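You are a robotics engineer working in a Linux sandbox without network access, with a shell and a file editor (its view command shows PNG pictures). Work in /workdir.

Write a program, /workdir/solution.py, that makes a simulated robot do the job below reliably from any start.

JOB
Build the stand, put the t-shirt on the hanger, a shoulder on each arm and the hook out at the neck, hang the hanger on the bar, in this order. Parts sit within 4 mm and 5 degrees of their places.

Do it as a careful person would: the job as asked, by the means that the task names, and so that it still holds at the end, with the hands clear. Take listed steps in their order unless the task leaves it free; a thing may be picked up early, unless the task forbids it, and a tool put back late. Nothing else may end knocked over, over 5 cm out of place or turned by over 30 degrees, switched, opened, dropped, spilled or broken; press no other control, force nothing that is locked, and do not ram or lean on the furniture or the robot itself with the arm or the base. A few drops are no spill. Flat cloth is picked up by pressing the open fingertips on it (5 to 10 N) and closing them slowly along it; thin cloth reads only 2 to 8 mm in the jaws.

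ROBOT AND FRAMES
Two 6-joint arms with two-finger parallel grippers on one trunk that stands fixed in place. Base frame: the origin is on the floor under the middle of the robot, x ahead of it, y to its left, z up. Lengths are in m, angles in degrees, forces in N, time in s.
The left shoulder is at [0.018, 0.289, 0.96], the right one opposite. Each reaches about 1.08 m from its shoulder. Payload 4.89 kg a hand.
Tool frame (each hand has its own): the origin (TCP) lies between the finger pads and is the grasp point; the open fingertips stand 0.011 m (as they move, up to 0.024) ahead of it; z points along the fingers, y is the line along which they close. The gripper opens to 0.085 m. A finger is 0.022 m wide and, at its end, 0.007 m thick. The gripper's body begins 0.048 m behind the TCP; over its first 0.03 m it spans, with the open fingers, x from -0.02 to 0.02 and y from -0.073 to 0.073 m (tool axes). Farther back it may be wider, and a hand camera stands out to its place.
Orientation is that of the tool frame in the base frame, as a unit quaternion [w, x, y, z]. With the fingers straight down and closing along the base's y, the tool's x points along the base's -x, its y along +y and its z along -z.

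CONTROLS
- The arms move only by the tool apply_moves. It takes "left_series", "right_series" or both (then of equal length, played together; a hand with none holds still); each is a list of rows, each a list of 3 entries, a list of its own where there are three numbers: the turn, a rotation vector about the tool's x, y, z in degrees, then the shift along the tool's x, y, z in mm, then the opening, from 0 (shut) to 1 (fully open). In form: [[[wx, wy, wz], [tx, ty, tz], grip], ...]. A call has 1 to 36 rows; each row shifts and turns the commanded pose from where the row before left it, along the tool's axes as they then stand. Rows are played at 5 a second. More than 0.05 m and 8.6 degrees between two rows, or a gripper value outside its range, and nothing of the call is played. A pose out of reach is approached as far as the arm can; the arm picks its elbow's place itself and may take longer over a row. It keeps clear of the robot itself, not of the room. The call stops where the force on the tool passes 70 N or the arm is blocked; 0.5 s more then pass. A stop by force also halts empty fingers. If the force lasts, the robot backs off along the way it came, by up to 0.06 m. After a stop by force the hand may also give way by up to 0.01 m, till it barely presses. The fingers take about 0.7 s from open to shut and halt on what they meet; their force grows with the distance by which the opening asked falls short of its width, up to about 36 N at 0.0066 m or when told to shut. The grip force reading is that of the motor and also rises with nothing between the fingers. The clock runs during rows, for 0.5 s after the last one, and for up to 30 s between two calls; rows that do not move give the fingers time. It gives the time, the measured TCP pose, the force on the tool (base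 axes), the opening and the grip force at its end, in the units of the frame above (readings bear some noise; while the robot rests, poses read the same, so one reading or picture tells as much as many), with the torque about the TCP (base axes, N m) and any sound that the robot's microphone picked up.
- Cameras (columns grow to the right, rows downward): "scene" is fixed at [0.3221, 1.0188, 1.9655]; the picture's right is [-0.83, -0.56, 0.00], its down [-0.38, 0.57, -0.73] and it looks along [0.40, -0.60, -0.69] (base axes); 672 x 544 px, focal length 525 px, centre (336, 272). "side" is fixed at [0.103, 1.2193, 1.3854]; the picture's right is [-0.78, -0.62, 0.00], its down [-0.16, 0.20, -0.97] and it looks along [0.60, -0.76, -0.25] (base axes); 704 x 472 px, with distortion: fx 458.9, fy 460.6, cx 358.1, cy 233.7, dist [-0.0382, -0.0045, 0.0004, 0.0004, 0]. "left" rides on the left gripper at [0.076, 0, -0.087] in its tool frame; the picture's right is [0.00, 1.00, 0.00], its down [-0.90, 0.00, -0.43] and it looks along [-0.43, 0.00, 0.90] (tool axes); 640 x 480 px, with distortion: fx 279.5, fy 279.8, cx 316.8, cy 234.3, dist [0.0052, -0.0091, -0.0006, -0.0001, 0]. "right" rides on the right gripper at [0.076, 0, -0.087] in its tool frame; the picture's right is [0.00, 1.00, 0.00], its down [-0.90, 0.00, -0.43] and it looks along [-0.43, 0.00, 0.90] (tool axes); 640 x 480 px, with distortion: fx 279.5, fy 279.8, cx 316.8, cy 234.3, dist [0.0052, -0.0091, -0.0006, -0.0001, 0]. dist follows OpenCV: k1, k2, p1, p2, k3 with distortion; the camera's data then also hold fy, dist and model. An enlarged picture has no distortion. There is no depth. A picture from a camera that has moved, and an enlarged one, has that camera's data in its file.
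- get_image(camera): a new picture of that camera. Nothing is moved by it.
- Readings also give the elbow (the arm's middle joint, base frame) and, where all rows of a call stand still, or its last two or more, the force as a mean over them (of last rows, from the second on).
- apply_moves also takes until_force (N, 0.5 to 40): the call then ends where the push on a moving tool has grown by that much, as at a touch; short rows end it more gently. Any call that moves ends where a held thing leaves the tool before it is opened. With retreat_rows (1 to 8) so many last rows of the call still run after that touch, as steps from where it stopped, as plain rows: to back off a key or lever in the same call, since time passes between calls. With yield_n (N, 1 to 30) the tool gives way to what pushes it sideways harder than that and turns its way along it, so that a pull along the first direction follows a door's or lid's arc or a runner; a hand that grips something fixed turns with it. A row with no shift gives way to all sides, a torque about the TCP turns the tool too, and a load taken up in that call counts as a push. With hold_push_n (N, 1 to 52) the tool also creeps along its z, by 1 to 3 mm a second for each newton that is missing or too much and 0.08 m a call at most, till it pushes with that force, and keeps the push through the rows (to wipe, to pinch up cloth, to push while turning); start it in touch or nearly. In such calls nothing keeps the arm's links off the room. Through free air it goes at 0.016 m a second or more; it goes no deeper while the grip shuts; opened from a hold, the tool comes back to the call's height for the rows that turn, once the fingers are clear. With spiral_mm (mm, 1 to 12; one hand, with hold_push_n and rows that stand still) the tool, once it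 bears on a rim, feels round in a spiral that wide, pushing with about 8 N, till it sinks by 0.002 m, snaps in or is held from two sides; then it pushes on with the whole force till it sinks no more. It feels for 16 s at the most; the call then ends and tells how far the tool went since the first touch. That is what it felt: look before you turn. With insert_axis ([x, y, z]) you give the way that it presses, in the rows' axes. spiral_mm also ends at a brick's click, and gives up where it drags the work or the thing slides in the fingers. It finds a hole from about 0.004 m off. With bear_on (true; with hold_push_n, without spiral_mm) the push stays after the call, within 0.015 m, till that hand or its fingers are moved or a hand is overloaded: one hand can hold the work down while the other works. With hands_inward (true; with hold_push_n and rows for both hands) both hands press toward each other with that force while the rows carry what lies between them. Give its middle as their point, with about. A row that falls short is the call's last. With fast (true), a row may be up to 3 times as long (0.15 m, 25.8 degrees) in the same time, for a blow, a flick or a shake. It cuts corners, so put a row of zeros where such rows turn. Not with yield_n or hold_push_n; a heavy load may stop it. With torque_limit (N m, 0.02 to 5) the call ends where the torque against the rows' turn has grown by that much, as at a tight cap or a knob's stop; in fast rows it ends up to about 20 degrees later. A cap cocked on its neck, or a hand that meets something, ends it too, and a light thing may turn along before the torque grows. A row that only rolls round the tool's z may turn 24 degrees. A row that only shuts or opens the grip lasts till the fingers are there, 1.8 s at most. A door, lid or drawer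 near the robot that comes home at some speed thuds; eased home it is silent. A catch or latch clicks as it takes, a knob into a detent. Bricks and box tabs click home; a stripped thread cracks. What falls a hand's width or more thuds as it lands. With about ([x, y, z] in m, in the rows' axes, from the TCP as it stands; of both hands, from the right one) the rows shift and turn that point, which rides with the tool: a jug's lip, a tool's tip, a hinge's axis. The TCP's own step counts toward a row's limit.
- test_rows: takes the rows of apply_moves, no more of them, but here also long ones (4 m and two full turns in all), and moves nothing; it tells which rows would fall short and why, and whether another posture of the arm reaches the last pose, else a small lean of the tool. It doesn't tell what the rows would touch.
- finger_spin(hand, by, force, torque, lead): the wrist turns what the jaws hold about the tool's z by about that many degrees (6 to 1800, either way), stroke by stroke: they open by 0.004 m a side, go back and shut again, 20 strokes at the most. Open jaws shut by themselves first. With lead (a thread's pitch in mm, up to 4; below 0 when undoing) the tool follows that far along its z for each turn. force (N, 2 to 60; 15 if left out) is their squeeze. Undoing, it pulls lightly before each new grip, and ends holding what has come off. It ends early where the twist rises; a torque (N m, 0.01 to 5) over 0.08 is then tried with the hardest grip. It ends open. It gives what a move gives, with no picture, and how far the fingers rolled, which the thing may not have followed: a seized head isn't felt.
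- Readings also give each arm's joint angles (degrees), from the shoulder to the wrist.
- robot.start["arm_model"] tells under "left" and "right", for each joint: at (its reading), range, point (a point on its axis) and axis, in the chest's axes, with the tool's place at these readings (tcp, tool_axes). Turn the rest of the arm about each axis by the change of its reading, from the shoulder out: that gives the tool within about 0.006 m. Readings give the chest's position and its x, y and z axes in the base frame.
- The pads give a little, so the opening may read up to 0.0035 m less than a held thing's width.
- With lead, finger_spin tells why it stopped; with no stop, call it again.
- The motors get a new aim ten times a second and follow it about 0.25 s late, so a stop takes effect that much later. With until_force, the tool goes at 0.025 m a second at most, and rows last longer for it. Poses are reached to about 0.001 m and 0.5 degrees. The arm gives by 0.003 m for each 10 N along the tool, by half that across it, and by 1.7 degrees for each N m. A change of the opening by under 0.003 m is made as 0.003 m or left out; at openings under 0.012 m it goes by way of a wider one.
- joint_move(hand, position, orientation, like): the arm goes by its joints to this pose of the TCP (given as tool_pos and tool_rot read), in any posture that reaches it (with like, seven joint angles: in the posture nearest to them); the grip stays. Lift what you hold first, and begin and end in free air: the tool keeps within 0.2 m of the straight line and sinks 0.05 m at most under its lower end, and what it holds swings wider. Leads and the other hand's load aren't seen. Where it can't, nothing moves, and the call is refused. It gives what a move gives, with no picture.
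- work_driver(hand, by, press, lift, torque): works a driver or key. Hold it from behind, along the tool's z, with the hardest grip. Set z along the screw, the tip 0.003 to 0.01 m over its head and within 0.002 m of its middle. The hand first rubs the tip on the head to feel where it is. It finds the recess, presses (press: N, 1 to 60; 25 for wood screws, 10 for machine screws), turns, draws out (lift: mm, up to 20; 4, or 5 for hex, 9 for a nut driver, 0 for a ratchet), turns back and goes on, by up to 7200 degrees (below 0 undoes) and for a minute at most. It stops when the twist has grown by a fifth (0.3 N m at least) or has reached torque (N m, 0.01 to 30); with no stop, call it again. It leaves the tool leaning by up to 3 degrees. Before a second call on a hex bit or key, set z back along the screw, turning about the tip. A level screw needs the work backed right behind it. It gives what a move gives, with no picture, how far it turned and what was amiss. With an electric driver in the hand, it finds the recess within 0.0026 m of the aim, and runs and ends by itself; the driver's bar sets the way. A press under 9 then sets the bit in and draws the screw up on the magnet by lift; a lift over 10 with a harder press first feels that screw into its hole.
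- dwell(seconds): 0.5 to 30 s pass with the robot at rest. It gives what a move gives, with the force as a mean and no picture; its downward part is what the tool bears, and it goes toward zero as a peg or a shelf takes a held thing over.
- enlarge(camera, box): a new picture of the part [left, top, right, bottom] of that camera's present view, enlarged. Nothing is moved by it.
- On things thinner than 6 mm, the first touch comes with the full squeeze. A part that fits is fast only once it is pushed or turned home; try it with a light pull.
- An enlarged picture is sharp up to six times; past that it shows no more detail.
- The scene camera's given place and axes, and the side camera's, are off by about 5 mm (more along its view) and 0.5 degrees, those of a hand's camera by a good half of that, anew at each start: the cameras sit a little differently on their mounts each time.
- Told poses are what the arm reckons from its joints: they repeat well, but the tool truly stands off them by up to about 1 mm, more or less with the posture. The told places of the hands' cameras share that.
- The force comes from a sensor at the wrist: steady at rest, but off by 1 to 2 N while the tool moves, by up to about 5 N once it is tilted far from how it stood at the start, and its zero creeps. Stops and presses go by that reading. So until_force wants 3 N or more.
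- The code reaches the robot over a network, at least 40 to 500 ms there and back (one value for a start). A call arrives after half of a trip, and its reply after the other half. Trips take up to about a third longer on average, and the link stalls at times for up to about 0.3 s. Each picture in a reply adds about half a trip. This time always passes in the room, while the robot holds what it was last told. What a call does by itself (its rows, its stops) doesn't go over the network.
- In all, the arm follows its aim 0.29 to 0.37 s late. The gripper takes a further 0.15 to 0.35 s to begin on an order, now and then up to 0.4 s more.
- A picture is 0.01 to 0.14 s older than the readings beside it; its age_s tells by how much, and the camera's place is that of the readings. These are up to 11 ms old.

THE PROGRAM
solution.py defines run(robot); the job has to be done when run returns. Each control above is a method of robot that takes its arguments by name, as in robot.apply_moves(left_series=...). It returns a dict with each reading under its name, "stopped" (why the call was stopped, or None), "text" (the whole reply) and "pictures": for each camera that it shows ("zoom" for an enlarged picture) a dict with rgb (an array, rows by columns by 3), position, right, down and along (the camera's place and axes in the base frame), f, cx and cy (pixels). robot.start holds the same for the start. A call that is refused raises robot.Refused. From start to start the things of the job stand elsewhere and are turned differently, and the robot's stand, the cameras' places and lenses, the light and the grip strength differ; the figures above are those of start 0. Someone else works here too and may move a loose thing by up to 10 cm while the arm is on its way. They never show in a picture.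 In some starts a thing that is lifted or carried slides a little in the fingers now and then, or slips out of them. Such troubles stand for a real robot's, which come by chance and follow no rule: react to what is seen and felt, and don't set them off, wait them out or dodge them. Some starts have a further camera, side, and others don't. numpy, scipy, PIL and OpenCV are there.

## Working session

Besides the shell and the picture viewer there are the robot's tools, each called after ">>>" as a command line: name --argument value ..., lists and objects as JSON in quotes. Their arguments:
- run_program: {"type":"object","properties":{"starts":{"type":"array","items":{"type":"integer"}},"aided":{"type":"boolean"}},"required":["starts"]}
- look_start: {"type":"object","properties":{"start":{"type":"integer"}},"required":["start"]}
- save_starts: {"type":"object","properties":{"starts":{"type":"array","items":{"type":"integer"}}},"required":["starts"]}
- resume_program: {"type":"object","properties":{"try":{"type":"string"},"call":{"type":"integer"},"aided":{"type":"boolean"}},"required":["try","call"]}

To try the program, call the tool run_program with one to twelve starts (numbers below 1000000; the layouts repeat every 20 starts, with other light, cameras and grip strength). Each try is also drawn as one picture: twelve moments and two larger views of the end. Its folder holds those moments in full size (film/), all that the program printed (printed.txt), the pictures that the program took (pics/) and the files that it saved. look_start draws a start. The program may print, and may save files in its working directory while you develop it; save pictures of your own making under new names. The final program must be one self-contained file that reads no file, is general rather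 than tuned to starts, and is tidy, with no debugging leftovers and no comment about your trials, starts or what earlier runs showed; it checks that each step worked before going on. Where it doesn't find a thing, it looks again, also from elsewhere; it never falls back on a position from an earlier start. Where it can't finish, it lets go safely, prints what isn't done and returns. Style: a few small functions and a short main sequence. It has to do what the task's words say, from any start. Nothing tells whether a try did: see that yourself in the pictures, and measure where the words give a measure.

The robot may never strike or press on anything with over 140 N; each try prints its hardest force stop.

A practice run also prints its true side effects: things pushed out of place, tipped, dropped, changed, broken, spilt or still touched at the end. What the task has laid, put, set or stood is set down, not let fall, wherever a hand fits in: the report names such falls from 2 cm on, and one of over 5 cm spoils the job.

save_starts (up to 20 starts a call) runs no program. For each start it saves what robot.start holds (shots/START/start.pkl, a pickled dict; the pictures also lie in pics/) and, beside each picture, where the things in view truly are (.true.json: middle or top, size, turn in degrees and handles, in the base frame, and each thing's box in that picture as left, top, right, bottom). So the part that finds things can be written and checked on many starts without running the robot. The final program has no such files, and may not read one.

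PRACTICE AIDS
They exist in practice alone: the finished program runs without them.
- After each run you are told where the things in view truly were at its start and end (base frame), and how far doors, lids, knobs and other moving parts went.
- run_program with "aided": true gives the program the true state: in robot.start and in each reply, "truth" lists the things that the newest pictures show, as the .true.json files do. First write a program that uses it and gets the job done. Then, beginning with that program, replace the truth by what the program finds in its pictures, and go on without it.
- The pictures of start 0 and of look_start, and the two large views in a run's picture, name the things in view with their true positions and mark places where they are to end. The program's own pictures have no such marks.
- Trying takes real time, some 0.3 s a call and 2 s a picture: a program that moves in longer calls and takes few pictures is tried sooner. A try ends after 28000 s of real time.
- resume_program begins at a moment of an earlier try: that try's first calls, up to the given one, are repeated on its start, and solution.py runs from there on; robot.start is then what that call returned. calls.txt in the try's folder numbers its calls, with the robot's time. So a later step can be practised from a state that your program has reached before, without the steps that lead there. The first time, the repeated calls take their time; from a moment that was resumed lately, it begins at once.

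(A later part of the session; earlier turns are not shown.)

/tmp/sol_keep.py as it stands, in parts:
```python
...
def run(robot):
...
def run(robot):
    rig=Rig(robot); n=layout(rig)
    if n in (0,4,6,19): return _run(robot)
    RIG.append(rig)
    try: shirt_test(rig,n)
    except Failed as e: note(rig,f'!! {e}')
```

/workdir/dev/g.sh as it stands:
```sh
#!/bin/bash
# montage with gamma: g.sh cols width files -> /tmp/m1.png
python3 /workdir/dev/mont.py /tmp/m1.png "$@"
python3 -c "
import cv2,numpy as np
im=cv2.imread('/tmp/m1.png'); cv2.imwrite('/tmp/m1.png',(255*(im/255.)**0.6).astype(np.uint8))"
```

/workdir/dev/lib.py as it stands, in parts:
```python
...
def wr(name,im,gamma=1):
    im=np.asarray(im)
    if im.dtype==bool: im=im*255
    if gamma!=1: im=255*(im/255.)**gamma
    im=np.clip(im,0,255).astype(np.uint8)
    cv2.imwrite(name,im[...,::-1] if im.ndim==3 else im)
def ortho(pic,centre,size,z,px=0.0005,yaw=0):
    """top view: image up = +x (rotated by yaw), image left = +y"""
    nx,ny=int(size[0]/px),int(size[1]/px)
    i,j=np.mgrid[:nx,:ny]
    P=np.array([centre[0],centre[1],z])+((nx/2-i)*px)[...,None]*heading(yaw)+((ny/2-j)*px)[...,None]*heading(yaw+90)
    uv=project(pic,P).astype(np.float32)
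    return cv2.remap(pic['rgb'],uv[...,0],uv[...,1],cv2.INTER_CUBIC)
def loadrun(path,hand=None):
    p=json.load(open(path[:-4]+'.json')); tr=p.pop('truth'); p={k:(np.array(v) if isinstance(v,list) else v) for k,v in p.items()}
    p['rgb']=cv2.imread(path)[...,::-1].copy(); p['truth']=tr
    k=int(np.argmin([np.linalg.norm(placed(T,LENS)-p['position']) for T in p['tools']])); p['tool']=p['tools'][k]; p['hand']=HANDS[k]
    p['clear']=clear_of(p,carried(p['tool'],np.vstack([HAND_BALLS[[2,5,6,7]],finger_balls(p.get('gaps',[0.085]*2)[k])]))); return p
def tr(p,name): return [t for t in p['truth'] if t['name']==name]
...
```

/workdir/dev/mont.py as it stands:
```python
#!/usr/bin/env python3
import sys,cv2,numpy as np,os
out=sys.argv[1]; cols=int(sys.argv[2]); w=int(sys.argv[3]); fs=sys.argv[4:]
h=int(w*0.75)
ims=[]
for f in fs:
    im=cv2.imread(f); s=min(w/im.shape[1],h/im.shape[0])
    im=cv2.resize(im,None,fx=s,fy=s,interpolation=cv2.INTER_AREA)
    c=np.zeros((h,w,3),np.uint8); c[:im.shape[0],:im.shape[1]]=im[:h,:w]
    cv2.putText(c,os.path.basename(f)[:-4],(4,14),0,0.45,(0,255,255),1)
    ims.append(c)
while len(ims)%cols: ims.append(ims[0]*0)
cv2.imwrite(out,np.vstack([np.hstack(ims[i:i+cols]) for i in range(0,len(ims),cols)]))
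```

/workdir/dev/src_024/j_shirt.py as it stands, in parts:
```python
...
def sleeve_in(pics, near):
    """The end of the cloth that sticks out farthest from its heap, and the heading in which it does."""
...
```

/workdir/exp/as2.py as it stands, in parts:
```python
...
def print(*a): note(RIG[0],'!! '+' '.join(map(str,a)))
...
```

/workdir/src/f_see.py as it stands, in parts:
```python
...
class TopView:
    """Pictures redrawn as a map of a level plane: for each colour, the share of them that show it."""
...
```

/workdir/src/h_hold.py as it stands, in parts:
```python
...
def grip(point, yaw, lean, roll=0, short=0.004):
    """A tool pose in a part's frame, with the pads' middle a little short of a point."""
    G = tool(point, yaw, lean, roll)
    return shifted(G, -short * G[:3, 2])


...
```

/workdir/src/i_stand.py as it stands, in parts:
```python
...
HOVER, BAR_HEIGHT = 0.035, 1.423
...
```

```bash
cd /workdir
for s in 10 12 1; do echo == $s; cut -c11-210 runs/024_start$s/log.txt | grep -v "^t=[0-9.]*\] cal" | grep -E "\] (hung|e|f|g|h|i|j|k|!!|   stop)" ; done; bash dev/g.sh 4 480 runs/024_start10/{1e,1f,1g,1h}_right.png runs/024_start10/{1e,1g,1h}_scene.png runs/024_start12/1h_scene.png runs/024_start1/{g,h,j}_scene.png runs/024_start1/h_right.png
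```

```text
== 10
t=61.3] neck err [-5,3,-3] end [42,1,21] 
t=79.6] hung gaps 0.0517 0.0015 F [-0.9  0.3  0.3] neckR [-18,24,29] 
t=102.3] e gaps 0.0069 0.0015 F [-0.7  0.1  0.1] neckR [-17,24,29] hanger [-1,0,1] tilt 165/165 yaw 45.0 neckH [203,-10,-111] #4:0.25 #5:0.16
t=106.4] f gaps 0.0069 0.0015 F [-0.8  0.7  0.4] neckR [-17,24,29] hanger [-2,-0,2] tilt 166/165 yaw 45.0 neckH [150,-10,-117] 
t=109.7] g gaps 0.0069 0.0015 F [-0.1 -0.1  0. ] neckR [-26,9,38] hanger [-1,-0,1] tilt 146/145 yaw 45.0 neckH [41,-8,-111] 
t=115.0] h gaps 0.0048 0.0015 F [ 5.2  4.3 -2.8] neckR [-47,-5,32] hanger [-17,-1,-19] tilt 83/53 yaw 157.0 neckH [-96,-10,-150] 
t=115.0] !! the hanger did not go into the neck 
t=126.8] e gaps 0.0043 0.0015 F [-1.7  1.  -1. ] neckR [-25,21,32] hanger [-10,-4,-21] tilt 172/165 yaw 58.0 neckH [199,-9,-109] #6:0.21 #7:0.16
t=131.1] f gaps 0.0043 0.0015 F [-1.9  0.9 -1. ] neckR [-27,20,32] hanger [-10,-3,-21] tilt 172/165 yaw 59.0 neckH [143,-6,-114] 
t=133.9] g gaps 0.0043 0.0015 F [-0.6  0.4 -0.1] neckR [-27,-5,42] hanger [-10,-5,-21] tilt 165/145 yaw 59.0 neckH [48,-21,-113] 
t=140.2] h gaps 0.0043 0.0015 F [ 0.2 -0.4 -1.3] neckR [-20,-9,42] hanger [-9,-5,-20] tilt 74/52 yaw -170.0 neckH [-105,-11,-180] 
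t=140.2] !! GAVE UP the hanger did not go into the neck 
== 12
t=62.9] neck err [-27,-2,-18] end [15,5,11] 
t=81.1] hung gaps 0.0515 0.0016 F [ 0.4  1.7 -0.8] neckR [-21,20,33] 
t=111.0] e gaps 0.0067 0.0016 F [ 0.5  1.7 -0.4] neckR [-21,20,34] hanger [0,1,1] tilt 154/156 yaw 45.0 neckH [206,-9,-104] #4:0.25 #5:0.16
t=115.9] f gaps 0.0067 0.0016 F [ 0.4  1.1 -1.3] neckR [-22,18,35] hanger [1,1,0] tilt 154/155 yaw 47.0 neckH [152,-9,-111] 
t=118.7] g gaps 0.0067 0.0016 F [ 0.1  0.8 -0.9] neckR [-27,11,38] hanger [1,1,-0] tilt 144/145 yaw 46.0 neckH [40,-8,-110] 
t=124.6] h gaps 0.0048 0.0016 F [ 6.4  4.6 -2.1] neckR [-51,-5,33] hanger [-11,0,-26] tilt 79/53 yaw 166.0 neckH [-95,-9,-150] 
t=124.6] !! the hanger did not go into the neck 
t=136.5] e gaps 0.0045 0.0016 F [ 0.6  2.7 -1.4] neckR [-14,5,37] hanger [-5,-11,-24] tilt 160/155 yaw 64.0 neckH [227,-17,-119] #6:0.22 #7:0.14
t=141.4] f gaps 0.0045 0.0016 F [ 0.8  2.6 -2. ] neckR [-14,5,38] hanger [-4,-11,-24] tilt 160/155 yaw 65.0 neckH [176,-16,-124] 
t=145.0] g gaps 0.0045 0.0016 F [-0.4  1.2 -0.5] neckR [-18,-8,40] hanger [-5,-12,-24] tilt 155/145 yaw 66.0 neckH [60,-19,-119] 
t=150.9] h gaps 0.0045 0.0016 F [ 0.  -0.3 -0.9] neckR [-8,-8,41] hanger [-5,-11,-25] tilt 70/52 yaw -172.0 neckH [-114,-11,-191] 
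t=150.9] !! GAVE UP the hanger did not go into the neck 
== 1
t=59.0] neck err [-2,1,-4] end [46,2,16] 
t=71.8] !! the right hand missed the collar 
t=76.4] neck err [-10,0,-5] end [38,9,14] 
t=92.7] hung gaps 0.0516 0.0016 F [0.  1.1 1.3] neckR [-23,21,26] 
t=113.8] e gaps 0.0064 0.0016 F [-1.1  0.6  0.2] neckR [-22,21,26] hanger [-1,-1,1] tilt 164/166 yaw 45.0 neckH [199,-3,-109] #4:0.24 #5:0.19
t=118.2] f gaps 0.0064 0.0016 F [-1.4  0.8  0.4] neckR [-9,23,25] hanger [0,-2,0] tilt 163/165 yaw 45.0 neckH [153,7,-120] 
t=121.1] g gaps 0.0064 0.0016 F [ 0.2 -1.  -0.3] neckR [-6,15,29] hanger [-0,-2,1] tilt 143/145 yaw 45.0 neckH [45,7,-127] 
t=126.6] h gaps 0.0064 0.0016 F [ 0.7  0.6 -0.3] neckR [-10,15,32] hanger [-1,-0,-0] tilt 50/52 yaw -137.0 neckH [-120,13,-184] 
t=126.6] !! the hanger did not go into the neck 
t=137.6] e gaps 0.0064 0.0016 F [-0.8  0.2  2.7] neckR [-24,23,25] hanger [-0,0,1] tilt 164/166 yaw 46.0 neckH [204,-15,-106] #6:0.23 #7:0.15
t=142.2] f gaps 0.0064 0.0016 F [-1.3  0.2  2.2] neckR [-23,24,25] hanger [-0,0,1] tilt 163/165 yaw 47.0 neckH [151,-13,-116] 
t=145.7] g gaps 0.0064 0.0016 F [ 0.5  0.9 -0.1] neckR [-29,1,34] hanger [-1,-1,1] tilt 143/145 yaw 46.0 neckH [45,-17,-114] 
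t=151.2] h gaps 0.0104 0.0016 F [13.9 11.7 -3.7] neckR [-46,-4,30] hanger [-12,1,-19] tilt 80/53 yaw 161.0 neckH [-93,-11,-146] 
t=155.7] i gaps 0.0048 0.0016 F [ 7.7  7.  -3.5] neckR [-51,-5,31] hanger [-16,0,-22] tilt 82/52 yaw -165.0 neckH [-102,-7,-149] 
t=159.3] j gaps 0.0088 0.0016 F [11.4  9.3 -8. ] neckR [-54,-3,29] hanger [-25,-0,-19] tilt 82/43 yaw -166.0 neckH [-144,-6,-102] 
t=162.3] k gaps 0.0179 0.0016 F [  7.9   7.9 -10. ] neckR [-55,-3,32] hanger [-41,1,-11] tilt 93/32 yaw 109.0 neckH [-173,-5,-44] 
t=165.5]    stop stopped in row 10 (left hand): the force on the tool passed its limit at 95 N (the readings are from after the [] 
t=165.5] !! GAVE UP the collar does not follow: stopped in row 10 (left hand): the force on the tool passed its limit at 95 N (the readings are from after the stop); the commanded pose is now the meas
```

View /tmp/m1.png

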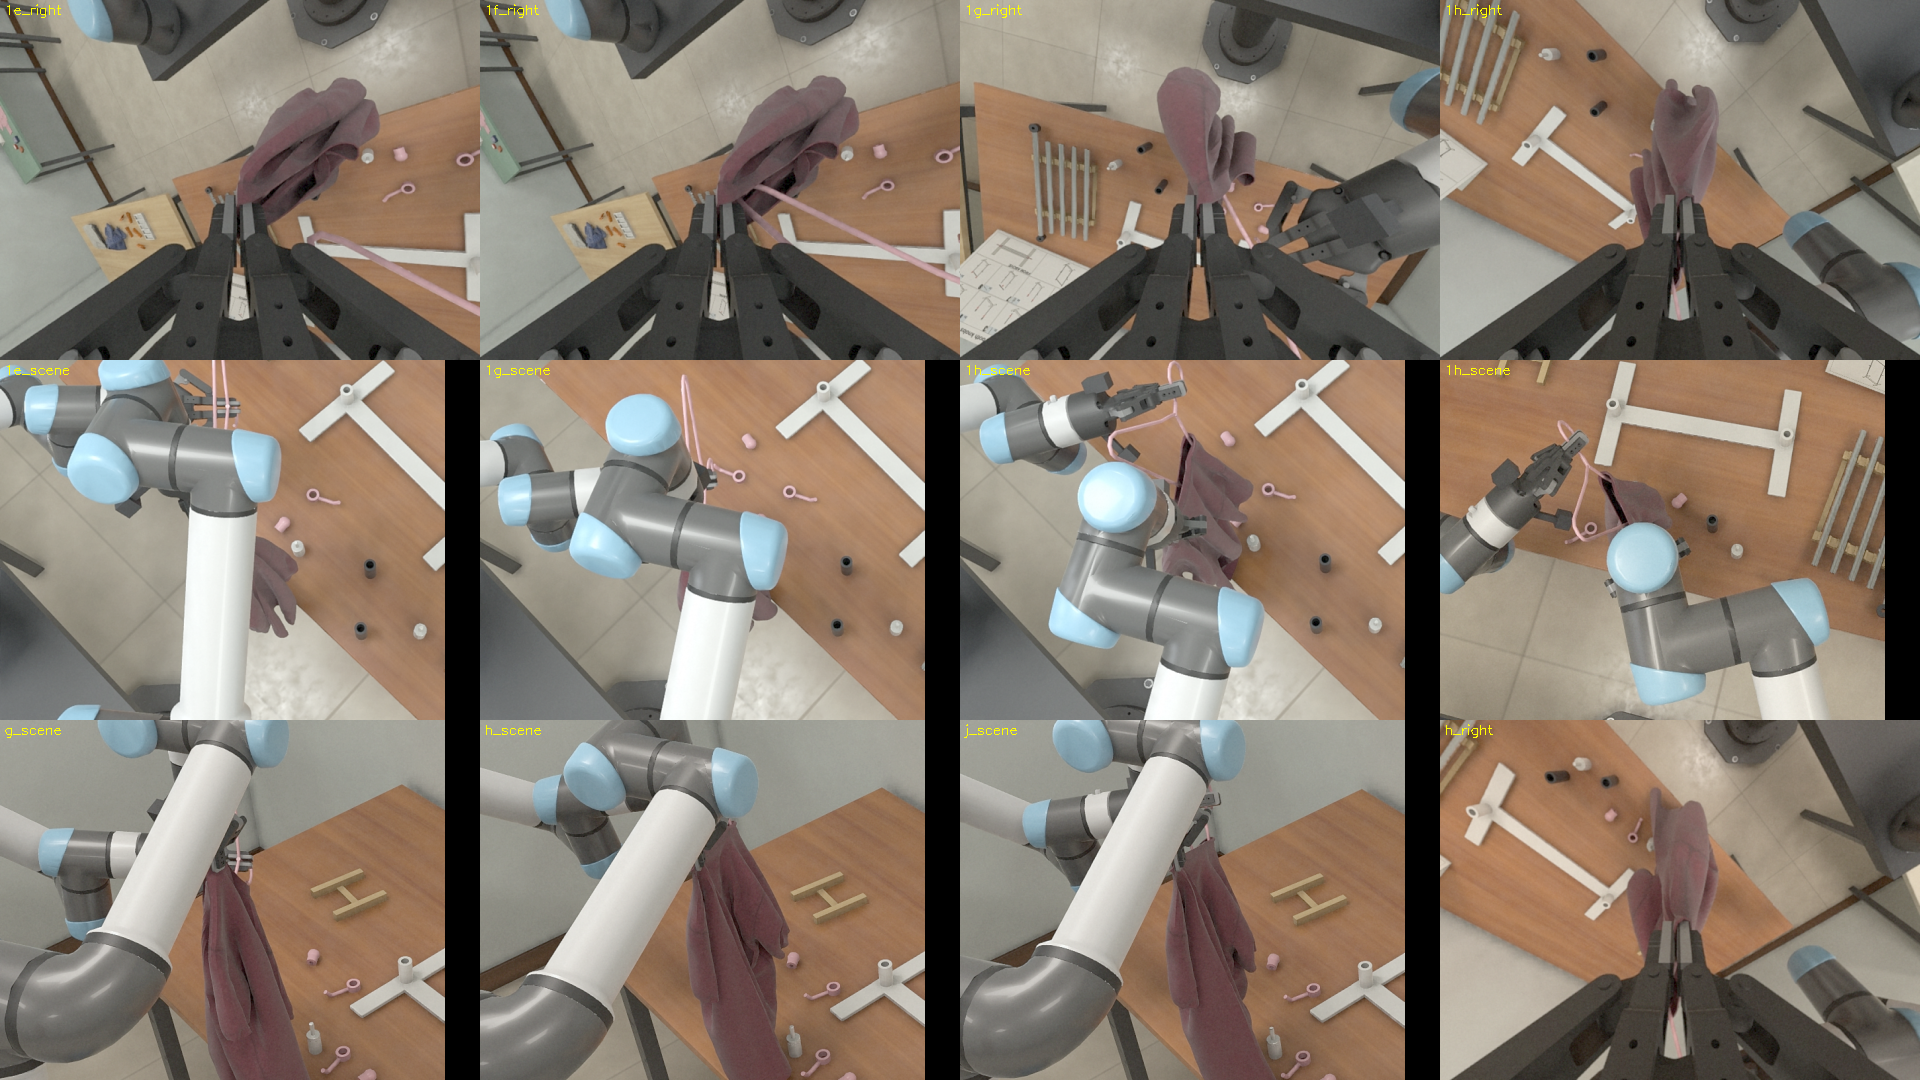

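```bash
cd /workdir
cat > /tmp/s1.py <<'E'
exec(open('/workdir/dev/lib.py').read())
ims=[]
for s in (1,2,5,10,11,12,13,16):
    ps=[loadrun(f'runs/024_start{s}/heap{k}.png') for k in (0,1)]; t=tr(ps[1],'t-shirt')[0]; c=np.array(t['centre']); p=np.array(t['corners'][0])
    view=TopView(ps,[*c[:2],0.733],(0.2,0.2),0.001)
    im=ortho(ps[1],c,(0.4,0.4),0.733,0.001); m=(view.share['purple']>0.9)[::-1,::-1][:400,:400]
    im=(255*(im/255)**.6).astype(np.uint8); im[m^ndimage.binary_erosion(m)]=(0,255,0)
    tip,yaw=sleeve_in(ps,c); print(s,c,(p-c).round(3),((tip-p)*1000).round(),round(yaw),np.array(t['neck'])-c)
    for q,col in ((p,(255,255,0)),(tip,(0,255,255))): cv2.circle(im,(int(200-(q[1]-c[1])*1000),int(200-(q[0]-c[0])*1000)),3,col,-1)
    ims.append(im)
wr('/tmp/m1.png',np.vstack([np.hstack(ims[:4]),np.hstack(ims[4:])]))
E
python3 /tmp/s1.py
```

```text
1 [0.629 0.29  0.755] [-0.097  0.093 -0.021] [-1. -5. -1.] 136 [ 0.042  0.015 -0.033]
2 [0.729 0.39  0.755] [-0.097  0.093 -0.021] [ 0. -8. -1.] 136 [ 0.042  0.015 -0.033]
5 [0.679 0.44  0.755] [-0.097  0.093 -0.021] [12.  2. -1.] 130 [ 0.042  0.015 -0.033]
10 [0.679 0.39  0.755] [-0.097  0.093 -0.021] [-1. -5. -1.] 137 [ 0.042  0.015 -0.033]
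11 [0.679 0.44  0.755] [-0.097  0.093 -0.021] [  12. -197.   -1.] -129 [ 0.042  0.015 -0.033]
12 [0.679 0.44  0.755] [-0.097  0.093 -0.021] [12.  0. -1.] 130 [ 0.042  0.015 -0.033]
13 [0.729 0.39  0.755] [-0.097  0.093 -0.021] [266.  59.  -1.] 66 [ 0.042  0.015 -0.033]
16 [0.679 0.44  0.755] [-0.097  0.093 -0.021] [ 8. -4. -1.] 132 [ 0.042  0.015 -0.033]
```

```bash
cd /workdir && wc -l src/*.py exp/dev.py exp/as2.py exp/sh14.py && cat src/j_shirt.py
```

```text
  179 src/a_core.py
   64 src/b_kin.py
   77 src/c_cam.py
  134 src/d_plan.py
   76 src/e_parts.py
  214 src/f_see.py
  152 src/g_find.py
  165 src/h_hold.py
  326 src/i_stand.py
  235 src/j_shirt.py
   22 exp/dev.py
   75 exp/as2.py
   74 exp/sh14.py
 1793 total


# ---------------------------------------------------------------- taking the shirt by its collar

SLEEVE_UP = tool([0.58, 0.15, 1.39], 20, 15, 22)
NECK_SIDE = -50  # the heading of the neck from the held sleeve at which the right hand reaches into it
COLLAR_PLACE = np.array([0.47, -0.04, 1.24])
PLANE = 45  # the heading of the hanger's plane while the shirt goes on
FINGERTIP = 0.024
PAR = dict(entry=112, pinch_lean=75, aside=0.007, deep=0.026, deeper=0.03, over=0.005, skew=45, tilt=-30, flat=-165, radius=0.234)


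def has_cloth(rig, hand):
    return 0.0007 < rig.gap(hand) < 0.012


def sleeve_in(pics, near):
    """The end of the cloth that sticks out farthest from its heap, and the heading in which it does."""
    view = TopView(pics, [*near[:2], 0.733], (0.32, 0.32), 0.002)
    cloth = ndimage.binary_fill_holes(ndimage.binary_closing(view.share['purple'] > 0.9, iterations=2))
    core = ndimage.distance_transform_edt(cloth) * view.pixel > 0.045
    if not core.any():
        raise Failed('the shirt is not in sight')
    cloth = ndimage.binary_propagation(core, mask=ndimage.binary_opening(cloth, iterations=2))
    heap, reach = view.point(np.argwhere(cloth)[:, ::-1]), ndimage.distance_transform_edt(~core)[cloth] * view.pixel
    out = heap - heap.mean(0)
    end = out[np.linalg.norm(heap - heap[reach.argmax()], axis=1) < 0.04]
    direction = unit(end.mean(0))
    return heap.mean(0) + direction * np.max(end @ direction), yaw_of(direction)


def neck_view(near, yaw):
    return sighting(near, 0.24, NECK_SIDE + yaw, 75, 0, 12)


def neck_place():
    return SLEEVE_UP[:3, 3] + 0.064 * heading(NECK_SIDE) - 0.316 * Z


def lift_by_sleeve(rig):
    if not len(rig.fixed['shirt']):
        raise Failed('the shirt is not in sight')
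    middle = rig.fixed['shirt'][:, :3].mean(0)
    spots = [middle + y * Y for y in (-0.06, 0.1)]
    tip, yaw = sleeve_in([look_at(rig, 'left', spot, 0.9, from_above('left', spot, 0.38)) for spot in spots], middle)
    T = tool([*tip[:2], TABLE + FINGERTIP], yaw)
    travel(rig, 'right', neck_view(neck_place(), 90), 1)
    travel(rig, 'left', shifted(T, 0.1 * Z), 0.6)
    rig.go('left', T)
    rig.jaws('left', 0, 1)
    if not has_cloth(rig, 'left'):
        let_go(rig, 'left', 0.15 * Z)
        raise Failed('the left hand missed the sleeve')
    rig.fixed['shirt'] = NOTHING
    rig.go('left', [shifted(T, 0.256 * Z), tool(SLEEVE_UP[:3, 3] + 0.22 * Y, 70, 8), SLEEVE_UP], step=0.048, swing=8.5, rest=8)


def back_lip(pic, near):
    """Lines of sight along the right edge of the neck's dark opening."""
    down, right = np.mgrid[-130:130, -110:110][..., None] / 1000
    pixels = project(pic, near + right * unit(np.cross(near - pic['position'], Z)) - down * Z)
    r, g, b = np.moveaxis(cv2.GaussianBlur(sample(pic['rgb'].astype(np.float32), pixels), (0, 0), 1), -1, 0)
    cloth = ndimage.binary_fill_holes((r > 1.4 * g) & (b > 0.88 * g - 3)) & (ndimage.minimum_filter(sample(pic['clear'], pixels), 7) > 0.99)
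    outer = cloth & (np.cumsum(ndimage.binary_opening(cloth, iterations=2)[:, ::-1], 1)[:, ::-1] < 45)
    if outer.sum() > 3000:
        dark = outer & (r < np.sqrt(np.percentile(r[outer], 3) * np.median(r[cloth])))
        labels, count = ndimage.label(ndimage.binary_opening(dark))
        if count:
            hole = labels == 1 + np.bincount(labels.ravel())[1:].argmax()
            rows = np.flatnonzero(hole.any(1))
            columns = hole.shape[1] - 1 - hole[rows, ::-1].argmax(1)
            end = np.argmax(columns + 0.7 * rows) + 1
            if end > 60:
                return rays(pic, pixels[rows[:end], columns[:end]])
    raise Failed('the neck is not in sight')


def neck_in(pics, near):
    """The middle and the lower end of the collar's back edge."""
    first, second = (back_lip(pic, near) for pic in pics)
    normals = np.cross(first[:, None], second)
    misses = np.abs(normals @ (pics[0]['position'] - pics[1]['position'])) / np.linalg.norm(normals, axis=-1)
    lip = np.array([crossing(pics, [pics[0]['position'] + ray, pics[1]['position'] + second[miss.argmin()]])
                    for ray, miss in zip(first, misses) if miss.min() < 0.001])
    if len(lip) < 55:
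        raise Failed('the two views of the neck disagree')
    end = crossing([pics[0], {'position': lip[-40:-30].mean(0)}], [pics[0]['position'] + first[-1], lip[-10:].mean(0)])
    return lip[np.argsort(np.abs(np.linalg.norm(lip - end, axis=1) - 0.052))[:10]].mean(0), end


def find_neck(rig):
    pics = []
    for yaw in (90, 113):
        rig.go('right', neck_view(neck_place(), yaw), rest=1)
        pics.append(rig.picture('right'))
    return neck_in(pics, neck_place())


def pinch_collar(rig, middle, end):
    """Puts one finger into the neck, slides it to the opening's lower end and shuts the jaws on the collar's back."""
    def finger_at(point, offset, opening):
        T = tool(point, NECK_SIDE + PAR['entry'], PAR['pinch_lean'], -25)
        return T @ frame(np.array(offset) - [0, opening * SPAN / 2 + 0.0035, FINGERTIP])

    rig.go('right', finger_at(middle, [0, PAR['aside'], -0.03], 0.27), rest=1, grips={'right': 0.27})
    moment(rig, 'b')
    rig.go('right', [finger_at(middle, [0, PAR['aside'], PAR['deep']], 0.27), finger_at(end, [PAR['over'], 0.006, PAR['deeper']], 0.27)], step=0.014)
    moment(rig, 'c')
    rig.jaws('right', 0, 1)
    moment(rig, 'd')
    if not has_cloth(rig, 'right'):
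        let_go(rig, 'right', -0.1 * rig.pose('right')[:3, 2])
        raise Failed('the right hand missed the collar')


def collar_hand(lean, roll=0, skew=0):
    """The right hand's pose with the tip of the finger that is in the neck at the collar's place."""
    return tool(COLLAR_PLACE, PLANE + skew, lean, roll) @ frame([0, -0.003, -FINGERTIP])


def hang_by_collar(rig):
    low = tool(COLLAR_PLACE + 0.26 * heading(PLANE + 7) - 0.08 * Z, -20, 15)
    rig.move(step=0.048, swing=8.5, left=[tool([0.66, 0.24, 1.3], 0, 15, 15), low], right=[tool([0.54, 0.02, 1.15], 55, 45, 10), collar_hand(15, 45)])
    rig.jaws('left', 0.6, 1)
    rig.move(step=0.048, left=tool([0.68, 0.36, 1.2], -10, 10), right=collar_hand(PAR['tilt'], 90, PAR['skew']))
    rig.fixed['shirt'] = np.array([[*(COLLAR_PLACE - z * Z), 0.04 + 0.2 * z] for z in np.arange(0.03, 0.5, 0.04)])


# ---------------------------------------------------------------- putting the shirt on the hanger

def stem_grips(rig, part):
    room = Room(rig, 'left', gap=0.03, without=[part])
    for lean in range(8, 41, 3):
        along = turn(X, -lean) @ -Y
        G = aim(0.001 * Z - 0.006 * along, along, -Z)
        yield 1.5 * room.ease(part.pose @ G, shifted(part.pose @ G, 0.09 * Z)), G


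def fetch_hanger(rig):
    """Takes the hanger by its stem in the left hand."""
    part = next((p for p in rig.loose if p.kind == 'hanger'), None)
    if not part:
        raise Failed('the hanger is not in sight')
    spot = placed(part.pose, -0.04 * Z)
    pic = look_at(rig, 'left', spot, 0.6, from_above('left', spot, 0.36))
    score, P = edge_fit([pic], part.pose, SOLIDS['hanger'], [0.02 * X, 0.02 * Y], [6 * Z])
    rig.loose[rig.loose.index(part)] = part = Part('hanger', P)
    ease, *plan = easiest(stem_grips(rig, part))
    if score < 0.3 or not ease:
        raise Failed('the hanger is not to be had where it was seen')
    pick(rig, 'left', part, P, *plan)


def measure_hanger(rig, cameras, play):
    """Finds how the hanger sits in the left hand."""
    P = held_pose(rig, 'left')
    x, y, z = P[:3, :3].T
    pics = [rig.picture(camera) for camera in cameras]
    if len(pics) == 1:
        score, P = edge_fit(pics, P, SOLIDS['hanger'], [0.002 * x, 0.005 * z], [play * y])
    else:
        score, P = edge_fit(pics, P, SOLIDS['hanger'], [0.002 * y, 0.002 * z], [2 * x, play * y, 2 * z])
    if score > 0.08:
        rig.held['left'] = Part('hanger', np.linalg.inv(rig.pose('left')) @ P)


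def hanger_hand(rig, x, z, slope):
    """The left hand's pose that has the hanger's point (x, z) at the collar's place and its x axis raised by `slope`."""
    return frame(COLLAR_PLACE, turn(Z, PLANE) @ turn(Y, -slope)) @ frame([-x, 0, -z]) @ np.linalg.inv(rig.held['left'].pose)


def lead(rig, way, **how):
    """Leads the pinched collar along the hanger; a stage is (x, z, the hanger's slope, the right hand's pose)."""
    stop = rig.move(left=[hanger_hand(rig, *stage[:3]) for stage in way], right=[stage[3] for stage in way], **how)
    if stop or not has_cloth(rig, 'right') or not holds(rig, 'left'):
        raise Failed(f'the collar does not follow: {stop}')


def before_nose(angle, distance):
    x, z = np.array([0.166, -0.104]) + distance * heading(-angle)[:2]
    return x, z, PAR['flat'], collar_hand(PAR['tilt'], 90, PAR['skew'])


def round_stem(angle, slope, radius):
    """The stage with the shut fingers nearly along a circle round the hanger's stem."""
    x, z = (FINGERTIP * heading(angle - 80) - radius * heading(angle))[:2]
    return x, z, slope, collar_hand(10 + slope + angle)


def thread_way():
    tilted = collar_hand(PAR['tilt'], 90, PAR['skew'])
    return [[before_nose(30, 0.039), before_nose(60, 0.034), before_nose(90, 0.032)],
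            [(0.11, -0.139, PAR['flat'], tilted), (0.05, -0.139, -145, collar_hand(-10, 30))],
            [(0, -0.139, -120, collar_hand(10)), (-0.03, -0.139, -95, collar_hand(28)), (-0.07, -0.14, -75, collar_hand(38)), (-0.115, -0.158, -70, collar_hand(22)),
             round_stem(49, -52, PAR['radius'])]]


def thread(rig):
    """Pushes the hanger's first arm down through the neck, till the collar is taut round the hanger."""
    measure_hanger(rig, ['left'], 12)
    travel(rig, 'left', hanger_hand(rig, *before_nose(20, 0.13)[:3]))
    lead(rig, [before_nose(25, 0.06)], step=0.03)
    measure_hanger(rig, HANDS, 2)
    moment(rig, 'e')
    slack_force = rig.force('right')
    for name, way, step in zip('fgh', thread_way(), (0.01, 0.02, 0.025)):
        lead(rig, way, step=step)
        moment(rig, name)
    if np.linalg.norm(rig.force('right') - slack_force) < 8:
        raise Failed('the hanger did not go into the neck')


def stretch_to(rig, stage):
    """Goes to a stage against the collar's pull, to which both arms give."""
    for _ in range(5):
        short = (stage[3] - rig.pose('right') - hanger_hand(rig, *stage[:3]) + rig.pose('left'))[:3, 3]
        if np.linalg.norm(short) < 0.0015:
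            break
        lead(rig, [(*stage[:3], shifted(stage[3], 0.6 * short * min(1, 0.012 / np.linalg.norm(short))))], step=0.015)


def over_second_arm(rig):
    """Stretches the collar round the end of the hanger's second arm and draws it up to the hook."""
    radius = PAR['radius']
    stretch_to(rig, round_stem(49, -52, radius))
    moment(rig, 'i')
    lead(rig, [round_stem(angle, -28 - angle / 2, radius) for angle in (45, 41, 37, 33, 29)], step=0.02)
    stretch_to(rig, round_stem(29, -42.5, radius))
    moment(rig, 'j')
    lead(rig, [round_stem(angle, -28 - angle / 2, radius) for angle in (25, 21, 17, 13, 9, 5)], step=0.02)
    moment(rig, 'k')
    lead(rig, [(-0.2, -0.025, -32, collar_hand(-15)), (-0.14, -0.015, -35, collar_hand(-12)), (-0.07, -0.012, -35, collar_hand(-5))], step=0.02)
    moment(rig, 'l')
    lead(rig, [(-0.07, -0.015, 0, collar_hand(30))], step=0.02)
    let_go(rig, 'right', -0.06 * rig.pose('right')[:3, 2])
```

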